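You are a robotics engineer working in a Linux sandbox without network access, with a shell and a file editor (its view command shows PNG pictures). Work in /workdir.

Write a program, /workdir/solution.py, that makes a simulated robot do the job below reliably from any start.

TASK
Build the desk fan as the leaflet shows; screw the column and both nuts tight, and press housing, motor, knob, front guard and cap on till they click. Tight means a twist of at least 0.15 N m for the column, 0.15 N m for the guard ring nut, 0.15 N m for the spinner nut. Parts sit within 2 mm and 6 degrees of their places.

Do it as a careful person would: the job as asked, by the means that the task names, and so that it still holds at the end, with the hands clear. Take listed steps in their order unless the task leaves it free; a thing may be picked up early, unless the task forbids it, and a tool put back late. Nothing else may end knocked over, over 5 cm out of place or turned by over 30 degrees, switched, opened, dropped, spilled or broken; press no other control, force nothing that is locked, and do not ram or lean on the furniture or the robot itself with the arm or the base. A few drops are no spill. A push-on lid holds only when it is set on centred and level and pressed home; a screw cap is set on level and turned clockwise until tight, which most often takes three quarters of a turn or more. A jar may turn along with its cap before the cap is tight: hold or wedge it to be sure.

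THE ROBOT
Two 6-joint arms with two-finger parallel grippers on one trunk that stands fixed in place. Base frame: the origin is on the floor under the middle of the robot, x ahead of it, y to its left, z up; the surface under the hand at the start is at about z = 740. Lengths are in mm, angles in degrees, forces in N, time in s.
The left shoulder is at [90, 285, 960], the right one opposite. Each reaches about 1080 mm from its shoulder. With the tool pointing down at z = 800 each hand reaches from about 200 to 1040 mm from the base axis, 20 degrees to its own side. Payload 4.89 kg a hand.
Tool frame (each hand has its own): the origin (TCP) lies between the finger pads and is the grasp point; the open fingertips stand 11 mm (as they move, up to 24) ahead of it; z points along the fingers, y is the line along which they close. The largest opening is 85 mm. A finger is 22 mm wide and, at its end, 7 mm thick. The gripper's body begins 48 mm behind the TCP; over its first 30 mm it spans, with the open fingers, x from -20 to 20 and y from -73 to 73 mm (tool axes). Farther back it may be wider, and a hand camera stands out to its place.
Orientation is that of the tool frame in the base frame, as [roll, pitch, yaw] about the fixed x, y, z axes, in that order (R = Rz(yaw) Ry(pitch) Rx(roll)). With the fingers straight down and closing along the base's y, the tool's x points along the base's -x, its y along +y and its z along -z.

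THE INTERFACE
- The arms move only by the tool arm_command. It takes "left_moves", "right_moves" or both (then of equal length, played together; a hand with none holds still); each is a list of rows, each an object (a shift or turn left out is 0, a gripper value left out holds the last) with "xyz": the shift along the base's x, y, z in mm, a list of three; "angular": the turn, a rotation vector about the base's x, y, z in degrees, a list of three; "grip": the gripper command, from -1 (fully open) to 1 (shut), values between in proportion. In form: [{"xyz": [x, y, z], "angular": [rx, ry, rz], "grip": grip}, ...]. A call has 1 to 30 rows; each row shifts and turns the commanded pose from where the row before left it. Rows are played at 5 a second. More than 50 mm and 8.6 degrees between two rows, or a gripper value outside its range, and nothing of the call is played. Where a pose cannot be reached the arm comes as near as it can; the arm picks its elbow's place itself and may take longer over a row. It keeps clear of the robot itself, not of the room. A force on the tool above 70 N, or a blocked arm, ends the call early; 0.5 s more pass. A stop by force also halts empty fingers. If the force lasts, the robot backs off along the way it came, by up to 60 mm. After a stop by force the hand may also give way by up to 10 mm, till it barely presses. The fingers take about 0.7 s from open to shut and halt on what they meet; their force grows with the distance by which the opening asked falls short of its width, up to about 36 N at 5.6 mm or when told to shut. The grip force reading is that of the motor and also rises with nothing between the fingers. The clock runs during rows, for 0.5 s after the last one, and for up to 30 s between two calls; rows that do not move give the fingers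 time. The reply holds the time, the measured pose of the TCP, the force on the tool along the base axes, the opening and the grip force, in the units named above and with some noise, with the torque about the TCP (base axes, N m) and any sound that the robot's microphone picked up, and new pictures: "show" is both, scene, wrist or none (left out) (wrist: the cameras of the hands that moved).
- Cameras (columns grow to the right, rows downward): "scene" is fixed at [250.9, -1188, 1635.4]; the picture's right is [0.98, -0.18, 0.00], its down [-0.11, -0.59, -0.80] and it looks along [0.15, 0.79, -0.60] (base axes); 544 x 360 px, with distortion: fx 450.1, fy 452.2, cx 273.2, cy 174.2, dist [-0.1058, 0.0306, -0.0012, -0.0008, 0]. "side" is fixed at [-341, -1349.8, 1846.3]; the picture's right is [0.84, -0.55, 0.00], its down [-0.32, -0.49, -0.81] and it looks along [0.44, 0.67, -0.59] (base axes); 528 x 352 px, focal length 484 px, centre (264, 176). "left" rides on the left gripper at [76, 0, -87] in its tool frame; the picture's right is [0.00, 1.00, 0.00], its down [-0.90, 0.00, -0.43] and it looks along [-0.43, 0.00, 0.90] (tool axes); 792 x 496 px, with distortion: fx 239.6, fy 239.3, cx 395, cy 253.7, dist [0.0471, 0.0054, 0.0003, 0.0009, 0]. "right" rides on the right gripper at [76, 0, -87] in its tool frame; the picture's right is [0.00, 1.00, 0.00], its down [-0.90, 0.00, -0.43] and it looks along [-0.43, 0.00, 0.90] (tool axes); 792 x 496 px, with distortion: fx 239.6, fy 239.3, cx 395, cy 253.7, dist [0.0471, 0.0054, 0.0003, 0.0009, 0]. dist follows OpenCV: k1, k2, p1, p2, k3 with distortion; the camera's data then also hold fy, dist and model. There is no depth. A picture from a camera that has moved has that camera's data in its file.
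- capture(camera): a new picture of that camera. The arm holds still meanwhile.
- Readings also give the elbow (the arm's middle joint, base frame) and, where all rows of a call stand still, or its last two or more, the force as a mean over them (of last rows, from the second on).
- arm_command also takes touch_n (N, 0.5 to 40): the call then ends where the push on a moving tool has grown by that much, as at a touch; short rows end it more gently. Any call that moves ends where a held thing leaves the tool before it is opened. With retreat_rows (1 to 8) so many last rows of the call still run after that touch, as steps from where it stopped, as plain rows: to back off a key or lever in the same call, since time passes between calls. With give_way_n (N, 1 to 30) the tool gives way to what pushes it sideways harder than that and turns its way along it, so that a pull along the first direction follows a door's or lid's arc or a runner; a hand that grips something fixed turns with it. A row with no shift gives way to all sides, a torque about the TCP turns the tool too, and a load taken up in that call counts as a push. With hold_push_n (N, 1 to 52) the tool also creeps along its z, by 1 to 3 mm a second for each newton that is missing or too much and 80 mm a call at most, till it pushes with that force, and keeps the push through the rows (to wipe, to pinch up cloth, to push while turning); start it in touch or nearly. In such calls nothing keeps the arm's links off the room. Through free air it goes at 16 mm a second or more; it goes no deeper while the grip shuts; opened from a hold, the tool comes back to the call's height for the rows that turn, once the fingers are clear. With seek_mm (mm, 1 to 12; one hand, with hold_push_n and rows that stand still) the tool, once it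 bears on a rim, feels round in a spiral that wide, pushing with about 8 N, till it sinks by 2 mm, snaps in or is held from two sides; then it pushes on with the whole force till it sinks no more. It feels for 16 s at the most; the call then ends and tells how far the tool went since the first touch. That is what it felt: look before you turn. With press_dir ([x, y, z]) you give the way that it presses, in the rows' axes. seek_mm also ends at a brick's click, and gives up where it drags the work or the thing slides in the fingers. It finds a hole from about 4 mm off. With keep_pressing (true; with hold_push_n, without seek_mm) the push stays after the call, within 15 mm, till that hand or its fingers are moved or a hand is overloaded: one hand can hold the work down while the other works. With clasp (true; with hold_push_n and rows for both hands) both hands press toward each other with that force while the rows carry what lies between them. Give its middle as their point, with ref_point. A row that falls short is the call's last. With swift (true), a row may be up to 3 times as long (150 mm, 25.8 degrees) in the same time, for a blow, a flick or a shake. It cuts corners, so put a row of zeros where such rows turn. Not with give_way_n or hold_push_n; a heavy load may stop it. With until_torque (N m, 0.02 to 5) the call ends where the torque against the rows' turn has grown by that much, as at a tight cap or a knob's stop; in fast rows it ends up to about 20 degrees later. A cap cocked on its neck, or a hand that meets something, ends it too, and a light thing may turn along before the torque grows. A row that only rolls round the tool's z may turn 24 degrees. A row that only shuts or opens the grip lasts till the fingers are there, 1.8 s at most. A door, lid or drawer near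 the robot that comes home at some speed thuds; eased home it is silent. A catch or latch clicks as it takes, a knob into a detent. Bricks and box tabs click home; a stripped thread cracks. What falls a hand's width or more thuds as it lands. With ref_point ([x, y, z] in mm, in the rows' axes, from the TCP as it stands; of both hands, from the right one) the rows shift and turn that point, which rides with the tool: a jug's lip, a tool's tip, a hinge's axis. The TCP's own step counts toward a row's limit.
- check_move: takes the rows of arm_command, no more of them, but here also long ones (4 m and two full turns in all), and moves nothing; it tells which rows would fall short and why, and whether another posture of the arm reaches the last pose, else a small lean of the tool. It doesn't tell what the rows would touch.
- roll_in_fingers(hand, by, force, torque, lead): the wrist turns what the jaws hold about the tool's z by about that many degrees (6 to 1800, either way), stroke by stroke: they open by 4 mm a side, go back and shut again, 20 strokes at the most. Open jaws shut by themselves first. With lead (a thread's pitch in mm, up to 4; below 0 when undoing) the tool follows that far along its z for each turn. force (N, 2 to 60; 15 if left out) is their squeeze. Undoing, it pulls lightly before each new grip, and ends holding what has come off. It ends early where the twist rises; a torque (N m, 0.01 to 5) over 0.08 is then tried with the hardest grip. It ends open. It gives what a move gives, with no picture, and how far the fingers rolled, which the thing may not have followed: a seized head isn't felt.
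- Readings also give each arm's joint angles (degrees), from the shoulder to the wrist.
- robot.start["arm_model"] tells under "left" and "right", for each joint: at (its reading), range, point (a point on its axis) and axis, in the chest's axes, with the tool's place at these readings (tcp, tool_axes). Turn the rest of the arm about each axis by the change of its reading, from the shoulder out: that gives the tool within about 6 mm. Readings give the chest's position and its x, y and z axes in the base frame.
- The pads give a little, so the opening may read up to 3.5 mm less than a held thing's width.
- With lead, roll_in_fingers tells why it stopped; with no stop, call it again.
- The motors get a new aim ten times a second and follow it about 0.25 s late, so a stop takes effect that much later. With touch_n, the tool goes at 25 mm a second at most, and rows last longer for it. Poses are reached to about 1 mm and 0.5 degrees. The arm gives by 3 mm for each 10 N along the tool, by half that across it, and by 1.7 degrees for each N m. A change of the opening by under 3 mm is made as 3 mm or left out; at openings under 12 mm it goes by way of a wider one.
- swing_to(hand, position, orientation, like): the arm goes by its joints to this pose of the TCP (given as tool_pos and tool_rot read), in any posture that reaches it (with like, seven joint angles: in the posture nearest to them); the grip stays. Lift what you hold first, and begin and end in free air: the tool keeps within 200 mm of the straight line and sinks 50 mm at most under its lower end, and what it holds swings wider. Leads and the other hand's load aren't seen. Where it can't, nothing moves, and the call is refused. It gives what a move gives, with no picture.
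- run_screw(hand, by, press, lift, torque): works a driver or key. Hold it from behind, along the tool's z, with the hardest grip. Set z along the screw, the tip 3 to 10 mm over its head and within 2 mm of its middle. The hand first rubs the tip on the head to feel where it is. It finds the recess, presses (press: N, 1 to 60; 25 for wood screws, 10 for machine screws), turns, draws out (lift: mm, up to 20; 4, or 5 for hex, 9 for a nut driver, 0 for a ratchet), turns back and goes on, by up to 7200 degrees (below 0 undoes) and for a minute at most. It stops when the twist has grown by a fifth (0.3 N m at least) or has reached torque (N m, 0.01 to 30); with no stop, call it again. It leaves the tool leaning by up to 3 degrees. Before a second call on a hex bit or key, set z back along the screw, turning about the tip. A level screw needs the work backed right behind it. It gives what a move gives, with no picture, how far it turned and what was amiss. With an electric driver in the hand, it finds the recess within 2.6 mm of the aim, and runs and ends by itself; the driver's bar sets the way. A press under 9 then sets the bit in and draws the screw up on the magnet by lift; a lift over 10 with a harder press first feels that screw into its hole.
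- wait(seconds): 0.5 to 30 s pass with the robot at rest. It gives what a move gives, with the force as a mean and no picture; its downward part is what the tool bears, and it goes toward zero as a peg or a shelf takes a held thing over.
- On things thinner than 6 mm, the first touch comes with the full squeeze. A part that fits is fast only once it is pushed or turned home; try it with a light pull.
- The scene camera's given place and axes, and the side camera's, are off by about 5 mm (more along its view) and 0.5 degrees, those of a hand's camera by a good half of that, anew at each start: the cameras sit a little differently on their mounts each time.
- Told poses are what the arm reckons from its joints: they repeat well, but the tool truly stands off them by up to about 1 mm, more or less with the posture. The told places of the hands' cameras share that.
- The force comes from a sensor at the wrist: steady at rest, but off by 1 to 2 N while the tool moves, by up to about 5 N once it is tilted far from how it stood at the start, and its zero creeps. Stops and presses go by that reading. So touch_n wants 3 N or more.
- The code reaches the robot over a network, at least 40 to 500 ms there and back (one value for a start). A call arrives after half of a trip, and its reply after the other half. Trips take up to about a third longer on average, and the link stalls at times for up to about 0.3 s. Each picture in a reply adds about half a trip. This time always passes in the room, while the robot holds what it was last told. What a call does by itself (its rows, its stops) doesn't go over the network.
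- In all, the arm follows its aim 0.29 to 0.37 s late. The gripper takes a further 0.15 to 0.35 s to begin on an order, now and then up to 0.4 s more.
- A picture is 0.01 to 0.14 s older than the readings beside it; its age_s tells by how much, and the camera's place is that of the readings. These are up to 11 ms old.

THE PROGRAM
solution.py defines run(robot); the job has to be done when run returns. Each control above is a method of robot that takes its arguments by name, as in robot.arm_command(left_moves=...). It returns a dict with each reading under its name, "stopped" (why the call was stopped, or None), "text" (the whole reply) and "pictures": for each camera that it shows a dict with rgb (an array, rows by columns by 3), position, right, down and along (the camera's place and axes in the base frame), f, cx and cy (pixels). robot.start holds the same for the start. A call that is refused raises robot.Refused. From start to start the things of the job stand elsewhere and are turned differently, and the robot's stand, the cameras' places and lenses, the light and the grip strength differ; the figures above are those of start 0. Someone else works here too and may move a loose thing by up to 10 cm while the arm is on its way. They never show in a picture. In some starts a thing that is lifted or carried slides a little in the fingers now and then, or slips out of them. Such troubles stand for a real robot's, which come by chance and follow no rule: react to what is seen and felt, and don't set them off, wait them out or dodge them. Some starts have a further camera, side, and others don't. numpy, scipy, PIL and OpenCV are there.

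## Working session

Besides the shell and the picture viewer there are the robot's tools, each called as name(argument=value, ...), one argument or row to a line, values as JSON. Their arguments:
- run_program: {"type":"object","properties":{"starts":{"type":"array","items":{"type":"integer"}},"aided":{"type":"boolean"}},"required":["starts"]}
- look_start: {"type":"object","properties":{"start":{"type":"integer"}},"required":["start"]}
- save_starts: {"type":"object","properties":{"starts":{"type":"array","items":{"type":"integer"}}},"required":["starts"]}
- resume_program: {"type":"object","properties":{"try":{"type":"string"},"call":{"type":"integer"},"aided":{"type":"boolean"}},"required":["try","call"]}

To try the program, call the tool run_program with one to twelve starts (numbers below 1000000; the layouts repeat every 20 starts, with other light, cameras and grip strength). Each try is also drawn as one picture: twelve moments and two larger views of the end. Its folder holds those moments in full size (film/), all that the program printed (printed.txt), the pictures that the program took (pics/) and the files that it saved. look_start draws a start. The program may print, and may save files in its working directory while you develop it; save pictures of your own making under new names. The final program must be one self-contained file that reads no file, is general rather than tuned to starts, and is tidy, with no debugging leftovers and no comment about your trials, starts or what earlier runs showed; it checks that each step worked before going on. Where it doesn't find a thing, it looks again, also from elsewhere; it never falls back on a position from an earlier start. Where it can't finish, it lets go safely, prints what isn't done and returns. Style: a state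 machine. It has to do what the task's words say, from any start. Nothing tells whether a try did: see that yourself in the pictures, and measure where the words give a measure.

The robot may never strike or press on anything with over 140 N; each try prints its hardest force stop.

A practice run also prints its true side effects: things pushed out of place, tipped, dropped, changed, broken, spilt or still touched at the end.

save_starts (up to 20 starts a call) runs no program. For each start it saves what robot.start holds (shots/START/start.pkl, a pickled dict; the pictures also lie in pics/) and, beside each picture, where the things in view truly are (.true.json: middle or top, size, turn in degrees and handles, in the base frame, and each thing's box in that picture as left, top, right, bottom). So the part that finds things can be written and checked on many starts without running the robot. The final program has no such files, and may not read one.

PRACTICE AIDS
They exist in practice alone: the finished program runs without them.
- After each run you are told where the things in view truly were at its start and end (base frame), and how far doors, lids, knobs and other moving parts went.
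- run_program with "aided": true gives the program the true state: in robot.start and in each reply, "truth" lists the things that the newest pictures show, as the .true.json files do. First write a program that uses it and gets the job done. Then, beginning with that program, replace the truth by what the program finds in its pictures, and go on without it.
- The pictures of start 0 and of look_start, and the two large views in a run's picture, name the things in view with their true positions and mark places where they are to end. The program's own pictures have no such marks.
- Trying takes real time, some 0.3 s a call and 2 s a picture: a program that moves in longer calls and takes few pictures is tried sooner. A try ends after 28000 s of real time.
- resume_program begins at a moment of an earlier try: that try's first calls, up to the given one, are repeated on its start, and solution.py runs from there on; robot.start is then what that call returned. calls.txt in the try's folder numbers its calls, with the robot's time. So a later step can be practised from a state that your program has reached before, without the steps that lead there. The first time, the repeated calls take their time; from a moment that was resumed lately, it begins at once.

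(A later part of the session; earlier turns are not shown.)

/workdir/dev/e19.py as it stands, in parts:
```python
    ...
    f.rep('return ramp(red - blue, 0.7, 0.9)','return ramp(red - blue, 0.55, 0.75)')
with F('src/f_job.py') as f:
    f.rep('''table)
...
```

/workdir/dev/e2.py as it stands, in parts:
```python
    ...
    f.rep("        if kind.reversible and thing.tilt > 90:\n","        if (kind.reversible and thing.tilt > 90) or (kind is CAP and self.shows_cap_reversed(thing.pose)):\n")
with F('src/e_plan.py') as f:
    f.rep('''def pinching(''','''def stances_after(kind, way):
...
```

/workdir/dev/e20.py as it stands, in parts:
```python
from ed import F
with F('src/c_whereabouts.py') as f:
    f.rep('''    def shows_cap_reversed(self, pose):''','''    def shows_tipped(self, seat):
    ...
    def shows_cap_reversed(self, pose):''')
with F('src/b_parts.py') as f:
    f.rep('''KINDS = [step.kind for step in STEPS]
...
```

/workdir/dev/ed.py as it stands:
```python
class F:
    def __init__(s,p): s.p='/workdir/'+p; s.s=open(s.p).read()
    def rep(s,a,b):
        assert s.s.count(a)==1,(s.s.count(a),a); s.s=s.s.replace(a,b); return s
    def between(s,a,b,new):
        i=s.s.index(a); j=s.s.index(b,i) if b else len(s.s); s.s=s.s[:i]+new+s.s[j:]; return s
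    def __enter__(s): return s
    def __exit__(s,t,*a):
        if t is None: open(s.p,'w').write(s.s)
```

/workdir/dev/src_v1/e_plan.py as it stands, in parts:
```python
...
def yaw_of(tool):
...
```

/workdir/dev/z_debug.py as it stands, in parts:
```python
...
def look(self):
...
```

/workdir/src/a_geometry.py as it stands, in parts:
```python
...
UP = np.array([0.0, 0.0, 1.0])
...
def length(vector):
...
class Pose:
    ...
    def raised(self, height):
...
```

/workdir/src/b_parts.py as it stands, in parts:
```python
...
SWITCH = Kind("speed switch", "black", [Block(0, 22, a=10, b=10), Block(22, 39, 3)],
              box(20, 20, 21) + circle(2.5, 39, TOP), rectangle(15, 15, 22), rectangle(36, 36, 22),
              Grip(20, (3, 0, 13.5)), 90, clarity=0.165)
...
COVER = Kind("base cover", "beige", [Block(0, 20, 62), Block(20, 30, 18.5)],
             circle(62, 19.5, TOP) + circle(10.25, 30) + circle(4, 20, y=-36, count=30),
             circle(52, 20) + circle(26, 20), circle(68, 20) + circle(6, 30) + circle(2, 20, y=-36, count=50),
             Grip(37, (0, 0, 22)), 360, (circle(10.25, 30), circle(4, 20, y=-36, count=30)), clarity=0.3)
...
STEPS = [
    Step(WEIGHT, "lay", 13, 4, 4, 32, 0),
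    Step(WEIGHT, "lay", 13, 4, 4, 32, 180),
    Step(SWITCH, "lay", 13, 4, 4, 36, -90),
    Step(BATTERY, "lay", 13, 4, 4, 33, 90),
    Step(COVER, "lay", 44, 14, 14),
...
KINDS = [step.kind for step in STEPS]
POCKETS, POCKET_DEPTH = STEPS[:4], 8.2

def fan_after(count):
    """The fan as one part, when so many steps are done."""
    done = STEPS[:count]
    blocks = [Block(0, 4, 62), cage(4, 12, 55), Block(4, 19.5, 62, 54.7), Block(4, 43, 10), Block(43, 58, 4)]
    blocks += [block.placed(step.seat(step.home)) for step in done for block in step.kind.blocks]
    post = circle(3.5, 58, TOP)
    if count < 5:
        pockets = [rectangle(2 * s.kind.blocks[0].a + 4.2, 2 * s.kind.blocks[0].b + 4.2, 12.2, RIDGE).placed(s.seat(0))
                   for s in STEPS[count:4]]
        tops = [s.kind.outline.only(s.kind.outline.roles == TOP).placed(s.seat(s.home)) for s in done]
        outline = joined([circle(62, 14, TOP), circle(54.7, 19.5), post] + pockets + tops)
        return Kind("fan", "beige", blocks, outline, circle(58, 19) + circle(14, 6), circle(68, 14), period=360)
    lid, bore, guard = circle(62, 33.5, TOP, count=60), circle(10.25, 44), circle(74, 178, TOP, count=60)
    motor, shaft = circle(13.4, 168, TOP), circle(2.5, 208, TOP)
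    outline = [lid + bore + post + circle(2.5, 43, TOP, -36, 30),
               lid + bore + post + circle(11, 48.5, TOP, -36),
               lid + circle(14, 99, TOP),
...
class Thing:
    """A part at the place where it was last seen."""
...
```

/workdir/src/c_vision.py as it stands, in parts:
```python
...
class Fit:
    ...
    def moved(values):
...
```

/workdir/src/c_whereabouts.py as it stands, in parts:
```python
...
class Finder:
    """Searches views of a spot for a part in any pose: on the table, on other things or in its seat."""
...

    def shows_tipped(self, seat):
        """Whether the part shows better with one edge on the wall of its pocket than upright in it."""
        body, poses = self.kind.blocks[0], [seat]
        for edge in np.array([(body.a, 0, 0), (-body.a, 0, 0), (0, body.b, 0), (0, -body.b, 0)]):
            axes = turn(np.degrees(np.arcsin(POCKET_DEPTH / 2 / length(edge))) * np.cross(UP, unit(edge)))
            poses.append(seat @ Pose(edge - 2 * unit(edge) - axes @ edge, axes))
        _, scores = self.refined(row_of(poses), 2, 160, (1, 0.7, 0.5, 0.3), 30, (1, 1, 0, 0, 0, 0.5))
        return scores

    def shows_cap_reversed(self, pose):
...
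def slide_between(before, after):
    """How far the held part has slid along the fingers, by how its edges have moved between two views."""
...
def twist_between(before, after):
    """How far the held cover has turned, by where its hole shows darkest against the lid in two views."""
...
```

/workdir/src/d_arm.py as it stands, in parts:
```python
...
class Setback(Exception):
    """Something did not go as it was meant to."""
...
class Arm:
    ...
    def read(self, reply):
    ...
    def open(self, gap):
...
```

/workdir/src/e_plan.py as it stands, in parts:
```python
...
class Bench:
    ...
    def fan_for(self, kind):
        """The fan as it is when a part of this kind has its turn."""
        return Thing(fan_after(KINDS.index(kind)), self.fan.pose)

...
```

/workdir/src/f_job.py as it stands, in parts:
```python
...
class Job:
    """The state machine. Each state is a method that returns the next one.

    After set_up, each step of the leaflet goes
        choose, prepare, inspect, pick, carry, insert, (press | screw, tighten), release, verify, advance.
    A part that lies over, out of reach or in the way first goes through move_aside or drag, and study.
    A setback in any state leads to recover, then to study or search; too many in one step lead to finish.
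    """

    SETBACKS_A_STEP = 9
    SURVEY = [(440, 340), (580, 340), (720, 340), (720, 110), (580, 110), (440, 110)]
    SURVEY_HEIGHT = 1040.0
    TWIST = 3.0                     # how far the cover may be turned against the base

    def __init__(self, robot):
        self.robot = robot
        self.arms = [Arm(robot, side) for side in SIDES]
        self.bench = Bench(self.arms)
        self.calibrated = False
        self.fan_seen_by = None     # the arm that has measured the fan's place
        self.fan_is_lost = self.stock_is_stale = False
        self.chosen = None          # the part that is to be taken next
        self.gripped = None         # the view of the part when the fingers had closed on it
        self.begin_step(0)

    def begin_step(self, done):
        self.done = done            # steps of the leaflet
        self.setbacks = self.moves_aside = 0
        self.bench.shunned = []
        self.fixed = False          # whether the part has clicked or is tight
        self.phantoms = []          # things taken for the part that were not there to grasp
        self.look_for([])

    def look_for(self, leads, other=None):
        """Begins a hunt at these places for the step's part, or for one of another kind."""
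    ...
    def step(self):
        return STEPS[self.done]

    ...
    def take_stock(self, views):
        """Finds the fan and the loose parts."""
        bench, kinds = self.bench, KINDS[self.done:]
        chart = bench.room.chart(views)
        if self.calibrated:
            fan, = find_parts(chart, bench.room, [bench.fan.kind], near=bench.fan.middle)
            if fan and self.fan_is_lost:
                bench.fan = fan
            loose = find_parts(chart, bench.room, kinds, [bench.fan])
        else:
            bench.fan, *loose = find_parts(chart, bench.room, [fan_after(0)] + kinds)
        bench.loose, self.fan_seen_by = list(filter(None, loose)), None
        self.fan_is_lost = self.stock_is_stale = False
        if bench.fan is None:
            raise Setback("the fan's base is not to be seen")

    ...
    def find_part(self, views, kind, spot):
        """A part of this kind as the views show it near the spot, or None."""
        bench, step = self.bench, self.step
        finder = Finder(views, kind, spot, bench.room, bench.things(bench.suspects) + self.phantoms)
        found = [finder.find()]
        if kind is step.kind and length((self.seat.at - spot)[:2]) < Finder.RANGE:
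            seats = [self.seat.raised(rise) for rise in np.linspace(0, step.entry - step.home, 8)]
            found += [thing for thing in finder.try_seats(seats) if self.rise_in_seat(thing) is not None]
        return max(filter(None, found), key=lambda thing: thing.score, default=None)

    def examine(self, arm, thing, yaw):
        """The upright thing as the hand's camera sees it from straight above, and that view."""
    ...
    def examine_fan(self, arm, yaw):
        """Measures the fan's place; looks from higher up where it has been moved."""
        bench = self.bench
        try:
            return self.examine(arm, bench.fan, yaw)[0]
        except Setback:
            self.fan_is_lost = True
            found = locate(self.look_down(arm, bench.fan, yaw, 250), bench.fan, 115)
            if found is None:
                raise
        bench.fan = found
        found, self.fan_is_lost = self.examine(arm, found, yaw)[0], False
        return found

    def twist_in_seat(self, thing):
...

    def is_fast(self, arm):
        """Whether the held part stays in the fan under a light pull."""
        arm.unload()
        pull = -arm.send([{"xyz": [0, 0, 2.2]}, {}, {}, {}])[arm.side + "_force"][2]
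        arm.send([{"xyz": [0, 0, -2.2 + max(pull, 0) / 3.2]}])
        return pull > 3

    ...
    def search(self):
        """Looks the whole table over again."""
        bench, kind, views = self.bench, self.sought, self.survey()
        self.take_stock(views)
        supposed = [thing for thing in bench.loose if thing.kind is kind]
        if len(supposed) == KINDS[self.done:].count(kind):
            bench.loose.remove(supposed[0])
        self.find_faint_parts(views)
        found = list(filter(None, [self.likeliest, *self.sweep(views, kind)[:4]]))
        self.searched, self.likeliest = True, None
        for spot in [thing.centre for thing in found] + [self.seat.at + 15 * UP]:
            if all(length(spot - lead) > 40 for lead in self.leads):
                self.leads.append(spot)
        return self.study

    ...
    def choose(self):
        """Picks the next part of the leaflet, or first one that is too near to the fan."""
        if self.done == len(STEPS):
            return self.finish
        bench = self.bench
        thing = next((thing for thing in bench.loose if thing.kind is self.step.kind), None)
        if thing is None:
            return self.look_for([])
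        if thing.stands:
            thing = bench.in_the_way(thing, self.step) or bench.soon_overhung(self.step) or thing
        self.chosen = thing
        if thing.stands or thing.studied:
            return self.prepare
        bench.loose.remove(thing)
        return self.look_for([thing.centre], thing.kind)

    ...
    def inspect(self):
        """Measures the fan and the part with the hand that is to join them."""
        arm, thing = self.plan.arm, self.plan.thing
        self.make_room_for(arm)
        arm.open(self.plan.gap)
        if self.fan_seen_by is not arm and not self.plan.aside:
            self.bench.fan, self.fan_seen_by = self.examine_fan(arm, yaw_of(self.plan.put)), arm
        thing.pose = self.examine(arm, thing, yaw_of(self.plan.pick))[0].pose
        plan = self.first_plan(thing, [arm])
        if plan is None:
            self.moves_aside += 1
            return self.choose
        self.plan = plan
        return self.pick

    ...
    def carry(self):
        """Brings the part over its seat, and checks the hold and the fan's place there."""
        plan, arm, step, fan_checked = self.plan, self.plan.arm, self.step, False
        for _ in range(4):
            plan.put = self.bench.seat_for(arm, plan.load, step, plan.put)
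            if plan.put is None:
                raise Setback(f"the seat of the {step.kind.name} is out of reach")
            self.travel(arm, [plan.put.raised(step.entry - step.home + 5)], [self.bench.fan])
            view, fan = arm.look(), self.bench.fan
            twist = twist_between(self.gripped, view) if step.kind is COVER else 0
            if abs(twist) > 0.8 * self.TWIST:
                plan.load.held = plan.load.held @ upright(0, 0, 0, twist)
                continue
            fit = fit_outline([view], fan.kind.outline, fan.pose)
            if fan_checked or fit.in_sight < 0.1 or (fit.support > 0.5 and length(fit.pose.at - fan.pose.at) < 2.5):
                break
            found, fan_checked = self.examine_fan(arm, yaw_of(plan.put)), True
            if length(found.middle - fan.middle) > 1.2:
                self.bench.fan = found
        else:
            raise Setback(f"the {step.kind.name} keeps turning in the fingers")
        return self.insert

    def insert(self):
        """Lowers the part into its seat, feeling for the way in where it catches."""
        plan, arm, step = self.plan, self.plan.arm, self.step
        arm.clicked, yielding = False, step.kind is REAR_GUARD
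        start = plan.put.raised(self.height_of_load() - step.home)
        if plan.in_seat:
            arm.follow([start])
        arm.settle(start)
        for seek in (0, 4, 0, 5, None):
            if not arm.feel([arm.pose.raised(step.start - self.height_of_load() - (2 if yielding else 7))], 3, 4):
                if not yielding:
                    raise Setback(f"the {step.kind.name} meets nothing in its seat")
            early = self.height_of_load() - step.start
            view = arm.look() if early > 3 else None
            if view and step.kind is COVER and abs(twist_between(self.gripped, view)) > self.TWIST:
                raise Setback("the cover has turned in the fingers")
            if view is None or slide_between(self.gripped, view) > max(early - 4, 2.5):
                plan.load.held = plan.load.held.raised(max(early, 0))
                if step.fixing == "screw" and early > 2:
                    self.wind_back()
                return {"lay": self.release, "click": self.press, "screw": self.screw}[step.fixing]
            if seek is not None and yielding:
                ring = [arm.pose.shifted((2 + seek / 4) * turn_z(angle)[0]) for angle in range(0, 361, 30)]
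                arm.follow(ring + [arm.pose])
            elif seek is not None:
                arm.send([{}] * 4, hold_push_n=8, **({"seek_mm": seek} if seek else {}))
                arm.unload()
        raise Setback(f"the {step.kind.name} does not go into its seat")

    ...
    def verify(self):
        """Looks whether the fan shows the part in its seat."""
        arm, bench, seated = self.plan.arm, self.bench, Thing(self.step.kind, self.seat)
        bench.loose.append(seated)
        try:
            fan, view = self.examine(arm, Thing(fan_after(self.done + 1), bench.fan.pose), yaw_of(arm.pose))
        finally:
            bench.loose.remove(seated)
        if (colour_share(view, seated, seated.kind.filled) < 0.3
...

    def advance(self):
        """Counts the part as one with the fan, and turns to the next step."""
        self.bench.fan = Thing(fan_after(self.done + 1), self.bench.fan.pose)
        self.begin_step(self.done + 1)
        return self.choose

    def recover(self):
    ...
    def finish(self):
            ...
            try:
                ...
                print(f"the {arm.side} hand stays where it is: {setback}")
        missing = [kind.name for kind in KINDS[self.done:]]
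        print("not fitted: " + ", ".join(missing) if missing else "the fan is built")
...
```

```bash
cd /workdir/dev && cat > e21.py <<'EOF'
from ed import F
with F('src/c_whereabouts.py') as f:
    f.between('''    def shows_tipped(self, seat):''','''        body, poses =''','''    def shows_upright(self, seat):
        """Whether the part shows in its pocket, and better so than with one edge on the pocket's wall."""
''')
    f.rep('''(1, 1, 0, 0, 0, 0.5))
        return scores
''','''(1, 1, 0, 0, 0, 0.5))
        return scores[0] > max(self.POSSIBLE, *scores[1:])
''')
with F('src/b_parts.py') as f:
    f.rep('''def fan_after(count):
    """The fan as one part, when so many steps are done."""
    done = STEPS[:count]
''','''def fan_after(done):
    """The fan as one part, when these steps are done."""
    count = len(done)
''')
    f.rep('for s in STEPS[count:4]]','for s in POCKETS if s not in done]')
with F('src/e_plan.py') as f:
    f.rep('fan_after(KINDS.index(kind))','fan_after(STEPS[:KINDS.index(kind)])')
with F('src/f_job.py') as f:
    f.rep('''        self.begin_step(0)
''','''        self.turns_back = 0
        self.begin_step([])
''')
    f.rep('''        self.done = done            # steps of the leaflet
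''','''        self.done, self.todo = done, [step for step in STEPS if step not in done]
''')
    f.rep('return STEPS[self.done]','return self.todo[0]')
    f.rep('bench, kinds = self.bench, KINDS[self.done:]','bench, kinds = self.bench, [step.kind for step in self.todo]')
    f.rep('[fan_after(0)] + kinds','[fan_after([])] + kinds')
    f.rep('KINDS[self.done:].count(kind):','sum(step.kind is kind for step in self.todo):')
    f.rep('if self.done == len(STEPS):','if not self.todo:')
    f.rep('''        bench.loose.append(seated)
        try:
            fan, view = self.examine(arm, Thing(fan_after(self.done + 1), bench.fan.pose), yaw_of(arm.pose))
''','''        fan = Thing(fan_after([*self.done, self.step]), bench.fan.pose)
        bench.loose.append(seated)
        try:
            fan, view = self.examine(arm, fan, yaw_of(arm.pose))
''')
    f.rep('''        self.bench.fan = Thing(fan_after(self.done + 1), self.bench.fan.pose)
        self.begin_step(self.done + 1)
        return self.choose
''','''        self.begin_step([*self.done, self.step])
        return self.choose

    def turn_back(self):
        """Takes up the switch's step again."""
        print("the speed switch does not stand upright in its pocket")
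        self.turns_back += 1
        self.begin_step([step for step in self.done if step.kind is not SWITCH])
        self.bench.suspects = [Thing(SWITCH, self.seat.raised(POCKET_DEPTH))]
        return self.look_for([self.seat.at + 15 * UP])
''')
    f.rep('''        self.setbacks = self.moves_aside = 0
        self.bench.shunned = []
''','''        self.bench.fan = self.bench.fan and Thing(fan_after(done), self.bench.fan.pose)
        self.setbacks = self.moves_aside = 0
        self.bench.shunned = []
''')
    f.rep('[kind.name for kind in KINDS[self.done:]]','[step.kind.name for step in self.todo]')
    # examine_fan gives the view too
    f.rep('''        """Measures the fan's place; looks from higher up where it has been moved."""
        bench = self.bench
        try:
            return self.examine(arm, bench.fan, yaw)[0]
''','''        """The same for the fan; looks from higher up where it has been moved."""
        bench = self.bench
        try:
            return self.examine(arm, bench.fan, yaw)
''')
    f.rep('''        found, self.fan_is_lost = self.examine(arm, found, yaw)[0], False
        return found
''','''        seen, self.fan_is_lost = self.examine(arm, found, yaw), False
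        return seen

    def switch_stands(self, views):
        seat = next(self.bench.fan.pose @ step.seat(step.home) for step in POCKETS if step.kind is SWITCH)
        return Finder(views, SWITCH, seat.at, None, [self.bench.fan_for(SWITCH)]).shows_upright(seat)
''')
    f.rep('found, fan_checked = self.examine_fan(arm, yaw_of(plan.put)), True','found, fan_checked = self.examine_fan(arm, yaw_of(plan.put))[0], True')
    f.rep('''        if self.fan_seen_by is not arm and not self.plan.aside:
            self.bench.fan, self.fan_seen_by = self.examine_fan(arm, yaw_of(self.plan.put)), arm
''','''        if (self.fan_seen_by is not arm or thing.kind is COVER) and not self.plan.aside:
            (self.bench.fan, view), self.fan_seen_by = self.examine_fan(arm, yaw_of(self.plan.put)), arm
            if thing.kind is COVER and self.turns_back < 3 and not self.switch_stands([view]):
                return self.turn_back
''')
    f.rep('''        if kind is step.kind and length((self.seat.at - spot)[:2]) < Finder.RANGE:
''','''        if (kind is step.kind and length((self.seat.at - spot)[:2]) < Finder.RANGE
                and (kind is not SWITCH or self.switch_stands(views))):
''')
    f.rep('''            view = arm.look() if early > 3 else None
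            if view and step.kind is COVER and abs(twist_between(self.gripped, view)) > self.TWIST:
                raise Setback("the cover has turned in the fingers")
            if view is None or slide_between(self.gripped, view) > max(early - 4, 2.5):
''','''            if self.is_in_seat(early):
''')
    f.rep('''    def is_fast(self, arm):''','''    def is_in_seat(self, early):
        """Whether a part that touches so much too early is in its seat, and has only slid in the fingers."""
        if early < 3 or self.step in POCKETS:
            return early < 0.65 * POCKET_DEPTH
        view = self.plan.arm.look()
        if self.step.kind is COVER and abs(twist_between(self.gripped, view)) > self.TWIST:
            raise Setback("the cover has turned in the fingers")
        return slide_between(self.gripped, view) > max(early - 4, 2.5)

    def is_fast(self, arm):''')
    f.rep('''    A setback in any state leads''','''    Before the cover hides it, the switch is looked at once more; where it leans, turn_back has it set again.
    A setback in any state leads''')
EOF
python3 e21.py; sed -n 28,36p z_debug.py | cut -c200-; sed -n 58,95p z_debug.py | cut -c1-330; python3 - <<'EOF'
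import glob,re,collections
H=collections.defaultdict(list)
for f in glob.glob('/workdir/runs/0[3-5]*/log.txt'):
    for blk in open(f).read().split('\n['):
        m=re.match(r'([0-3])\] insert',blk)
        if m:
            for x in re.findall(r'slide .* foot (\S+)',blk): H[m[1]].append(round(float(x)-744))
for k in sorted(H): print(k,sorted(collections.Counter(H[k]).items()))
EOF
```

```text
load.held.at.tolist(),self.load.held.axes.tolist()],done=_D['job'].done,truth=_D['truth'])

def _pack(t): return (t.kind.name,t.pose.at,t.pose.axes)
def _snap(self):
    b=self.bench; r=b.room
    return dict(done=self.done,eyes=[(a.eye.mount,a.eye.grey) for a in self.arms],room=(r.front,r.left,r.easel.at,r.easel.axes,[_pack(t) for t in r.strangers]),fan=_pack(b.fan),loose=[_pack(t) for t in b.loose])
def _case(views,kind,spot):
    _pickle.dump(dict(_snap(_D['job']),views=[v.n for v in views],kind=kind.name,spot=spot,truth=_D['truth'].get(_TN.get(kind.name,kind.name))),open(f"case_{_D['n']:03d}.pkl",'wb'))
_fp=Job.find_part
def find_part(self,views,kind,spot):
    near=_sys._getframe(1).f_code.co_name!='sweep'
    if near: _case(views,kind,spot)
    f=_fp(self,views,kind,spot)
    if near or f and f.score>0.45: _log(f"    {'case' if near else 'tile'}_{_D['n']:03d} {kind.name} {len(views)} views spot {_r(spot,0)}",f"FOUND {_r(f.centre,0)} t{f.tilt:.0f} score {f.score:.2f} {_true(kind.name,f.centre)}" if f else f"NONE {_true(kind.name,spot)}")
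    return f
Job.find_part=find_part
def _state(name):
    f=getattr(Job,name)
    def g(self):
        if name=='choose': _pickle.dump(_snap(self),open(f"state_{_D['calls']}.pkl",'wb'))
        x=''
        if self.plan and name in('release','press','screw','tighten'): x=f'h {self.height_of_load():.1f} (start {self.step.start} home {self.step.home})'
        if name=='choose' and self.done and self.setbacks+self.moves_aside==0: k=STEPS[self.done-1].kind.name; x='now '+str([(t['centre'],t['tilt']) for t in _D['truth'].get(_TN.get(k,k),[])])
        if name=='pick': p=self.plan; x=f"{p.arm.side} {p.thing.kind.name} tilt {angle_between(-p.pick.axes[:,2],UP):.0f} aside {p.aside and (_r(p.aside.middle,0),int(p.aside.tilt))}"
        _log(f"[{self.done}] {name} c{_D['calls']} t{_D['t']:.0f} real {_time.time()-_D['t0']:.0f} {x}")
        try: return f(self)
        except Setback as e: _log('  SETBACK',e); raise
    g.__name__=name; setattr(Job,name,g)
for _n in _STATES: _state(_n)
def _make(robot):
    _D['t0']=_time.time(); job=_D['job']=Job(_Robot(robot))
    if _RESUME:
        s=_pickle.load(open(_RESUME,'rb')); job.done=s['done']; job.calibrated=True; K={k.name:k for k in [st.kind for st in STEPS]+[STRANGER,fan_after(job.done)]}
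        un=lambda p:Thing(K[p[0]],Pose(p[1],p[2]))
        for a,(m,g) in zip(job.arms,s['eyes']): a.eye.mount,a.eye.grey=m,g
        r=s['room']; job.bench.room=Room(r[0],r[1],Pose(r[2],r[3]),220.,[un(p) for p in r[4]]); job.bench.fan=un(s['fan']); job.bench.loose=[un(p) for p in s['loose']]
        job.set_up=job.choose
    return job
def run(robot): _make(robot).run()
0 [(0, 6), (3, 4), (6, 9), (7, 8), (8, 6)]
1 [(6, 11), (7, 3)]
2 [(6, 12), (7, 10), (8, 5)]
3 [(4, 2), (5, 1), (6, 11), (7, 9), (8, 4)]
```

```bash
cd /workdir && ls src dev && wc -l src/*.py && cat dev/z_debug.py && cat dev/build.sh
```

```text
dev:
build.sh
c.py
cam.py
cams.py
catch.py
cov.py
cov2.py
cs.py
ctx.sh
e1.py
e10.py
e11.py
e12.py
e13.py
e14.py
e15.py
e16.py
e17.py
e18.py
e19.py
e2.py
e20.py
e21.py
e3.py
e4.py
e5.py
e6.py
e7.py
e8.py
e9.py
ed.py
final_v1.py
final_v2.py
final_v3.py
fp.py
fv.py
h_drops.py
h_inj.py
h_rg.py
h_seat.py
h_stop.py
h_stuck.py
h_tw.py
hollow.py
hs.py
ih.py
ih2.py
inj.sh
kd.py
kin.py
lay.py
lg.sh
lib0.py
lib1.py
lib2.py
lt.py
m2.py
meas.py
mk.py
mos.py
oe.py
oe2.py
oe3.py
oe4.py
oe5.py
off.py
p.py
p207.py
p207b.py
p207c.py
pl.py
pv.py
rb.py
rg.py
rl.py
s1.py
s200.pkl
s207.pkl
s207b.pkl
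sb.py
sb2.py
sb3.py
seat.py
sheet.py
sl.py
slides.py
src_v1
st.py
sum.sh
sv.py
t.py
t1.py
t2.py
vp.py
vp2.py
vp3.py
w.py
z_debug.py

src:
a_geometry.py
b_parts.py
c_vision.py
c_whereabouts.py
d_arm.py
e_plan.py
f_job.py
   108 src/a_geometry.py
   346 src/b_parts.py
   468 src/c_vision.py
   269 src/c_whereabouts.py
   209 src/d_arm.py
   400 src/e_plan.py
   629 src/f_job.py
  2429 total
# ---- development only
import json as _json, pickle as _pickle, time as _time, os as _os, sys as _sys, glob as _glob, traceback as _tb
_D=dict(n=0,t=0,calls=0,truth={})
_TN={'fan':'desk fan base','motor':'desk fan motor'}
def _r(v,k=1): return np.round(np.asarray(v,float),k).tolist()
def _log(*a):
    with open('log.txt','a') as f: print(*a,file=f)
def _note(reply):
    _D['t']=reply.get('time',_D['t']); _D['calls']+=1
    if 'truth' in reply and reply.get('pictures'):
        for n in {t['name'] for t in reply['truth']}: _D['truth'][n]=[dict(t,seen=_D['n']+1) for t in reply['truth'] if t['name']==n]
def _truth(name,at):
    c=_D['truth'].get(_TN.get(name,name))
    return c and min(c,key=lambda t:length(np.subtract(t['centre'][:2],at[:2])))
def _true(name,at):
    t=_truth(name,at)
    return f"err {_r(at-t['centre'])} tyaw {t['yaw']} tilt {t['tilt']} foot {t['foot_top_z'][0]}" if t else ''
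class _Robot:
    def __init__(s,r): s.r=r; s.start=r.start; s.Refused=r.Refused
    def __getattr__(s,n):
        def f(**k):
            reply=getattr(s.r,n)(**k); _note(reply)
            ex=[l[:150] for l in reply['text'].split('\n') if l.strip() and not l.startswith(('time','left_','right_','chest','left joints','right joints','truth','picture'))]
            o={a:b for a,b in k.items() if not a.endswith('_moves')}; h='left' if 'left_moves' in k else 'right'
            if n=='check_move' and ('short' in reply['text'] or not _D.get('cm')): _D['cm']=1; _log('      check',reply['text'].split('truth')[0][:200])
            if n=='arm_command' and (ex or set(o)-{'show'} or 'grip' in k[h+'_moves'][0]):
                _log(f"      c{_D['calls']} {h[0]} {len(k[h+'_moves'])}x {o} p{reply[h+'_tool_pos']} r{reply[h+'_tool_rot']} F{reply[h+'_force']} T{reply[h+'_wrist_torque']} g{reply[h+'_finger_gap']}",*ex)
            for h,p in (reply.get('pictures') or {}).items(): _D['pic']=p
            return reply
        return f
_look=Arm.look
def look(self):
    v=_look(self); _D['n']+=1; v.name=f"v{_D['n']:03d}"; v.n=_D['n']
    cv2.imwrite(v.name+'.png',_D['pic']['rgb'][...,::-1],[cv2.IMWRITE_PNG_COMPRESSION,1]); d={k:(x.tolist() if hasattr(x,'tolist') else x) for k,x in _D['pic'].items() if k!='rgb'}
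    d.update(tool_at=v.tool.at.tolist(),tool_axes=v.tool.axes.tolist(),gap=v.gap,side=self.side,mount=self.eye.mount.tolist(),grey=self.eye.grey.tolist(),load=self.load and [self.load.kind.name,self.load.held.at.tolist(),self.load.held.axes.tolist()],done=_D['job'].done,truth=_D['truth'])
    _json.dump(d,open(v.name+'.json','w')); return v
Arm.look=look
_locate=locate
def locate(view,thing,*a):
    f=_locate(view,thing,*a)
    if a==(20,): return f
    g=f or thing; ft=fit_outline([view],g.kind.outline,g.pose,(1.5,))
    _log(f"    {view.name} locate {thing.kind.name} {'ok' if f else 'NONE'} at {_r(g.middle[:2])} yaw {rotation_vector(g.pose.axes)[2]:.1f} moved {length(g.middle-thing.middle):.1f} sup {ft.support:.2f} sight {ft.in_sight:.2f} col {colour_share(view,g,g.kind.filled):.2f}/{colour_share(view,g,g.kind.empty):.2f}",_true(thing.kind.name,g.centre))
    return f
_hs=slide_between
def slide_between(a,view):
    self=_D['job']; arm=self.plan.arm; f=_hs(a,view)
    _log(f"    {view.name} slide {f:.1f} gap {arm.gap}",_true(arm.load.kind.name,(arm.pose@arm.load.held).place(arm.load.kind.centre))); return f
_tw=twist_between
def twist_between(*a): f=_tw(*a); _log('    twist',f); return f
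_cal=Job.calibrate
def calibrate(self,arm): _cal(self,arm); _log('    mount',arm.side,_r(arm.eye.mount,2))
Job.calibrate=calibrate
_ts=Job.take_stock
def take_stock(self,views):
    r=_ts(self,views); _log('    stock',[(t.kind.name[-6:],int(t.tilt),_r(t.middle[:2],0),round(float(t.score),2)) for t in self.bench.things()]); return r
Job.take_stock=take_stock
def _pack(t): return (t.kind.name,t.pose.at,t.pose.axes)
def _snap(self):
    b=self.bench; r=b.room
    return dict(done=self.done,eyes=[(a.eye.mount,a.eye.grey) for a in self.arms],room=(r.front,r.left,r.easel.at,r.easel.axes,[_pack(t) for t in r.strangers]),fan=_pack(b.fan),loose=[_pack(t) for t in b.loose])
def _case(views,kind,spot):
    _pickle.dump(dict(_snap(_D['job']),views=[v.n for v in views],kind=kind.name,spot=spot,truth=_D['truth'].get(_TN.get(kind.name,kind.name))),open(f"case_{_D['n']:03d}.pkl",'wb'))
_fp=Job.find_part
def find_part(self,views,kind,spot):
    near=_sys._getframe(1).f_code.co_name!='sweep'
    if near: _case(views,kind,spot)
    f=_fp(self,views,kind,spot)
    if near or f and f.score>0.45: _log(f"    {'case' if near else 'tile'}_{_D['n']:03d} {kind.name} {len(views)} views spot {_r(spot,0)}",f"FOUND {_r(f.centre,0)} t{f.tilt:.0f} score {f.score:.2f} {_true(kind.name,f.centre)}" if f else f"NONE {_true(kind.name,spot)}")
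    return f
Job.find_part=find_part
def _state(name):
    f=getattr(Job,name)
    def g(self):
        if name=='choose': _pickle.dump(_snap(self),open(f"state_{_D['calls']}.pkl",'wb'))
        x=''
        if self.plan and name in('release','press','screw','tighten'): x=f'h {self.height_of_load():.1f} (start {self.step.start} home {self.step.home})'
        if name=='choose' and self.done and self.setbacks+self.moves_aside==0: k=STEPS[self.done-1].kind.name; x='now '+str([(t['centre'],t['tilt']) for t in _D['truth'].get(_TN.get(k,k),[])])
        if name=='pick': p=self.plan; x=f"{p.arm.side} {p.thing.kind.name} tilt {angle_between(-p.pick.axes[:,2],UP):.0f} aside {p.aside and (_r(p.aside.middle,0),int(p.aside.tilt))}"
        _log(f"[{self.done}] {name} c{_D['calls']} t{_D['t']:.0f} real {_time.time()-_D['t0']:.0f} {x}")
        try: return f(self)
        except Setback as e: _log('  SETBACK',e); raise
    g.__name__=name; setattr(Job,name,g)
for _n in _STATES: _state(_n)
def _make(robot):
    _D['t0']=_time.time(); job=_D['job']=Job(_Robot(robot))
    if _RESUME:
        s=_pickle.load(open(_RESUME,'rb')); job.done=s['done']; job.calibrated=True; K={k.name:k for k in [st.kind for st in STEPS]+[STRANGER,fan_after(job.done)]}
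        un=lambda p:Thing(K[p[0]],Pose(p[1],p[2]))
        for a,(m,g) in zip(job.arms,s['eyes']): a.eye.mount,a.eye.grey=m,g
        r=s['room']; job.bench.room=Room(r[0],r[1],Pose(r[2],r[3]),220.,[un(p) for p in r[4]]); job.bench.fan=un(s['fan']); job.bench.loose=[un(p) for p in s['loose']]
        job.set_up=job.choose
    return job
def run(robot): _make(robot).run()
#!/bin/bash
# build.sh [final | state.pkl]
cd /workdir; cat src/[a-y]_*.py > solution.py
if [ "$1" != final ]; then
  python3 - "$1" <<'P' >> solution.py
import re,sys
s=open('/workdir/src/f_job.py').read(); s=s[s.index('# -- states'):]
print('_STATES=',re.findall(r'def (\w+)\(self\):',s)); print('_RESUME=',repr(sys.argv[1] and '/workdir/'+sys.argv[1]))
P
  cat dev/z_debug.py >> solution.py
fi
python3 -m py_compile solution.py
```

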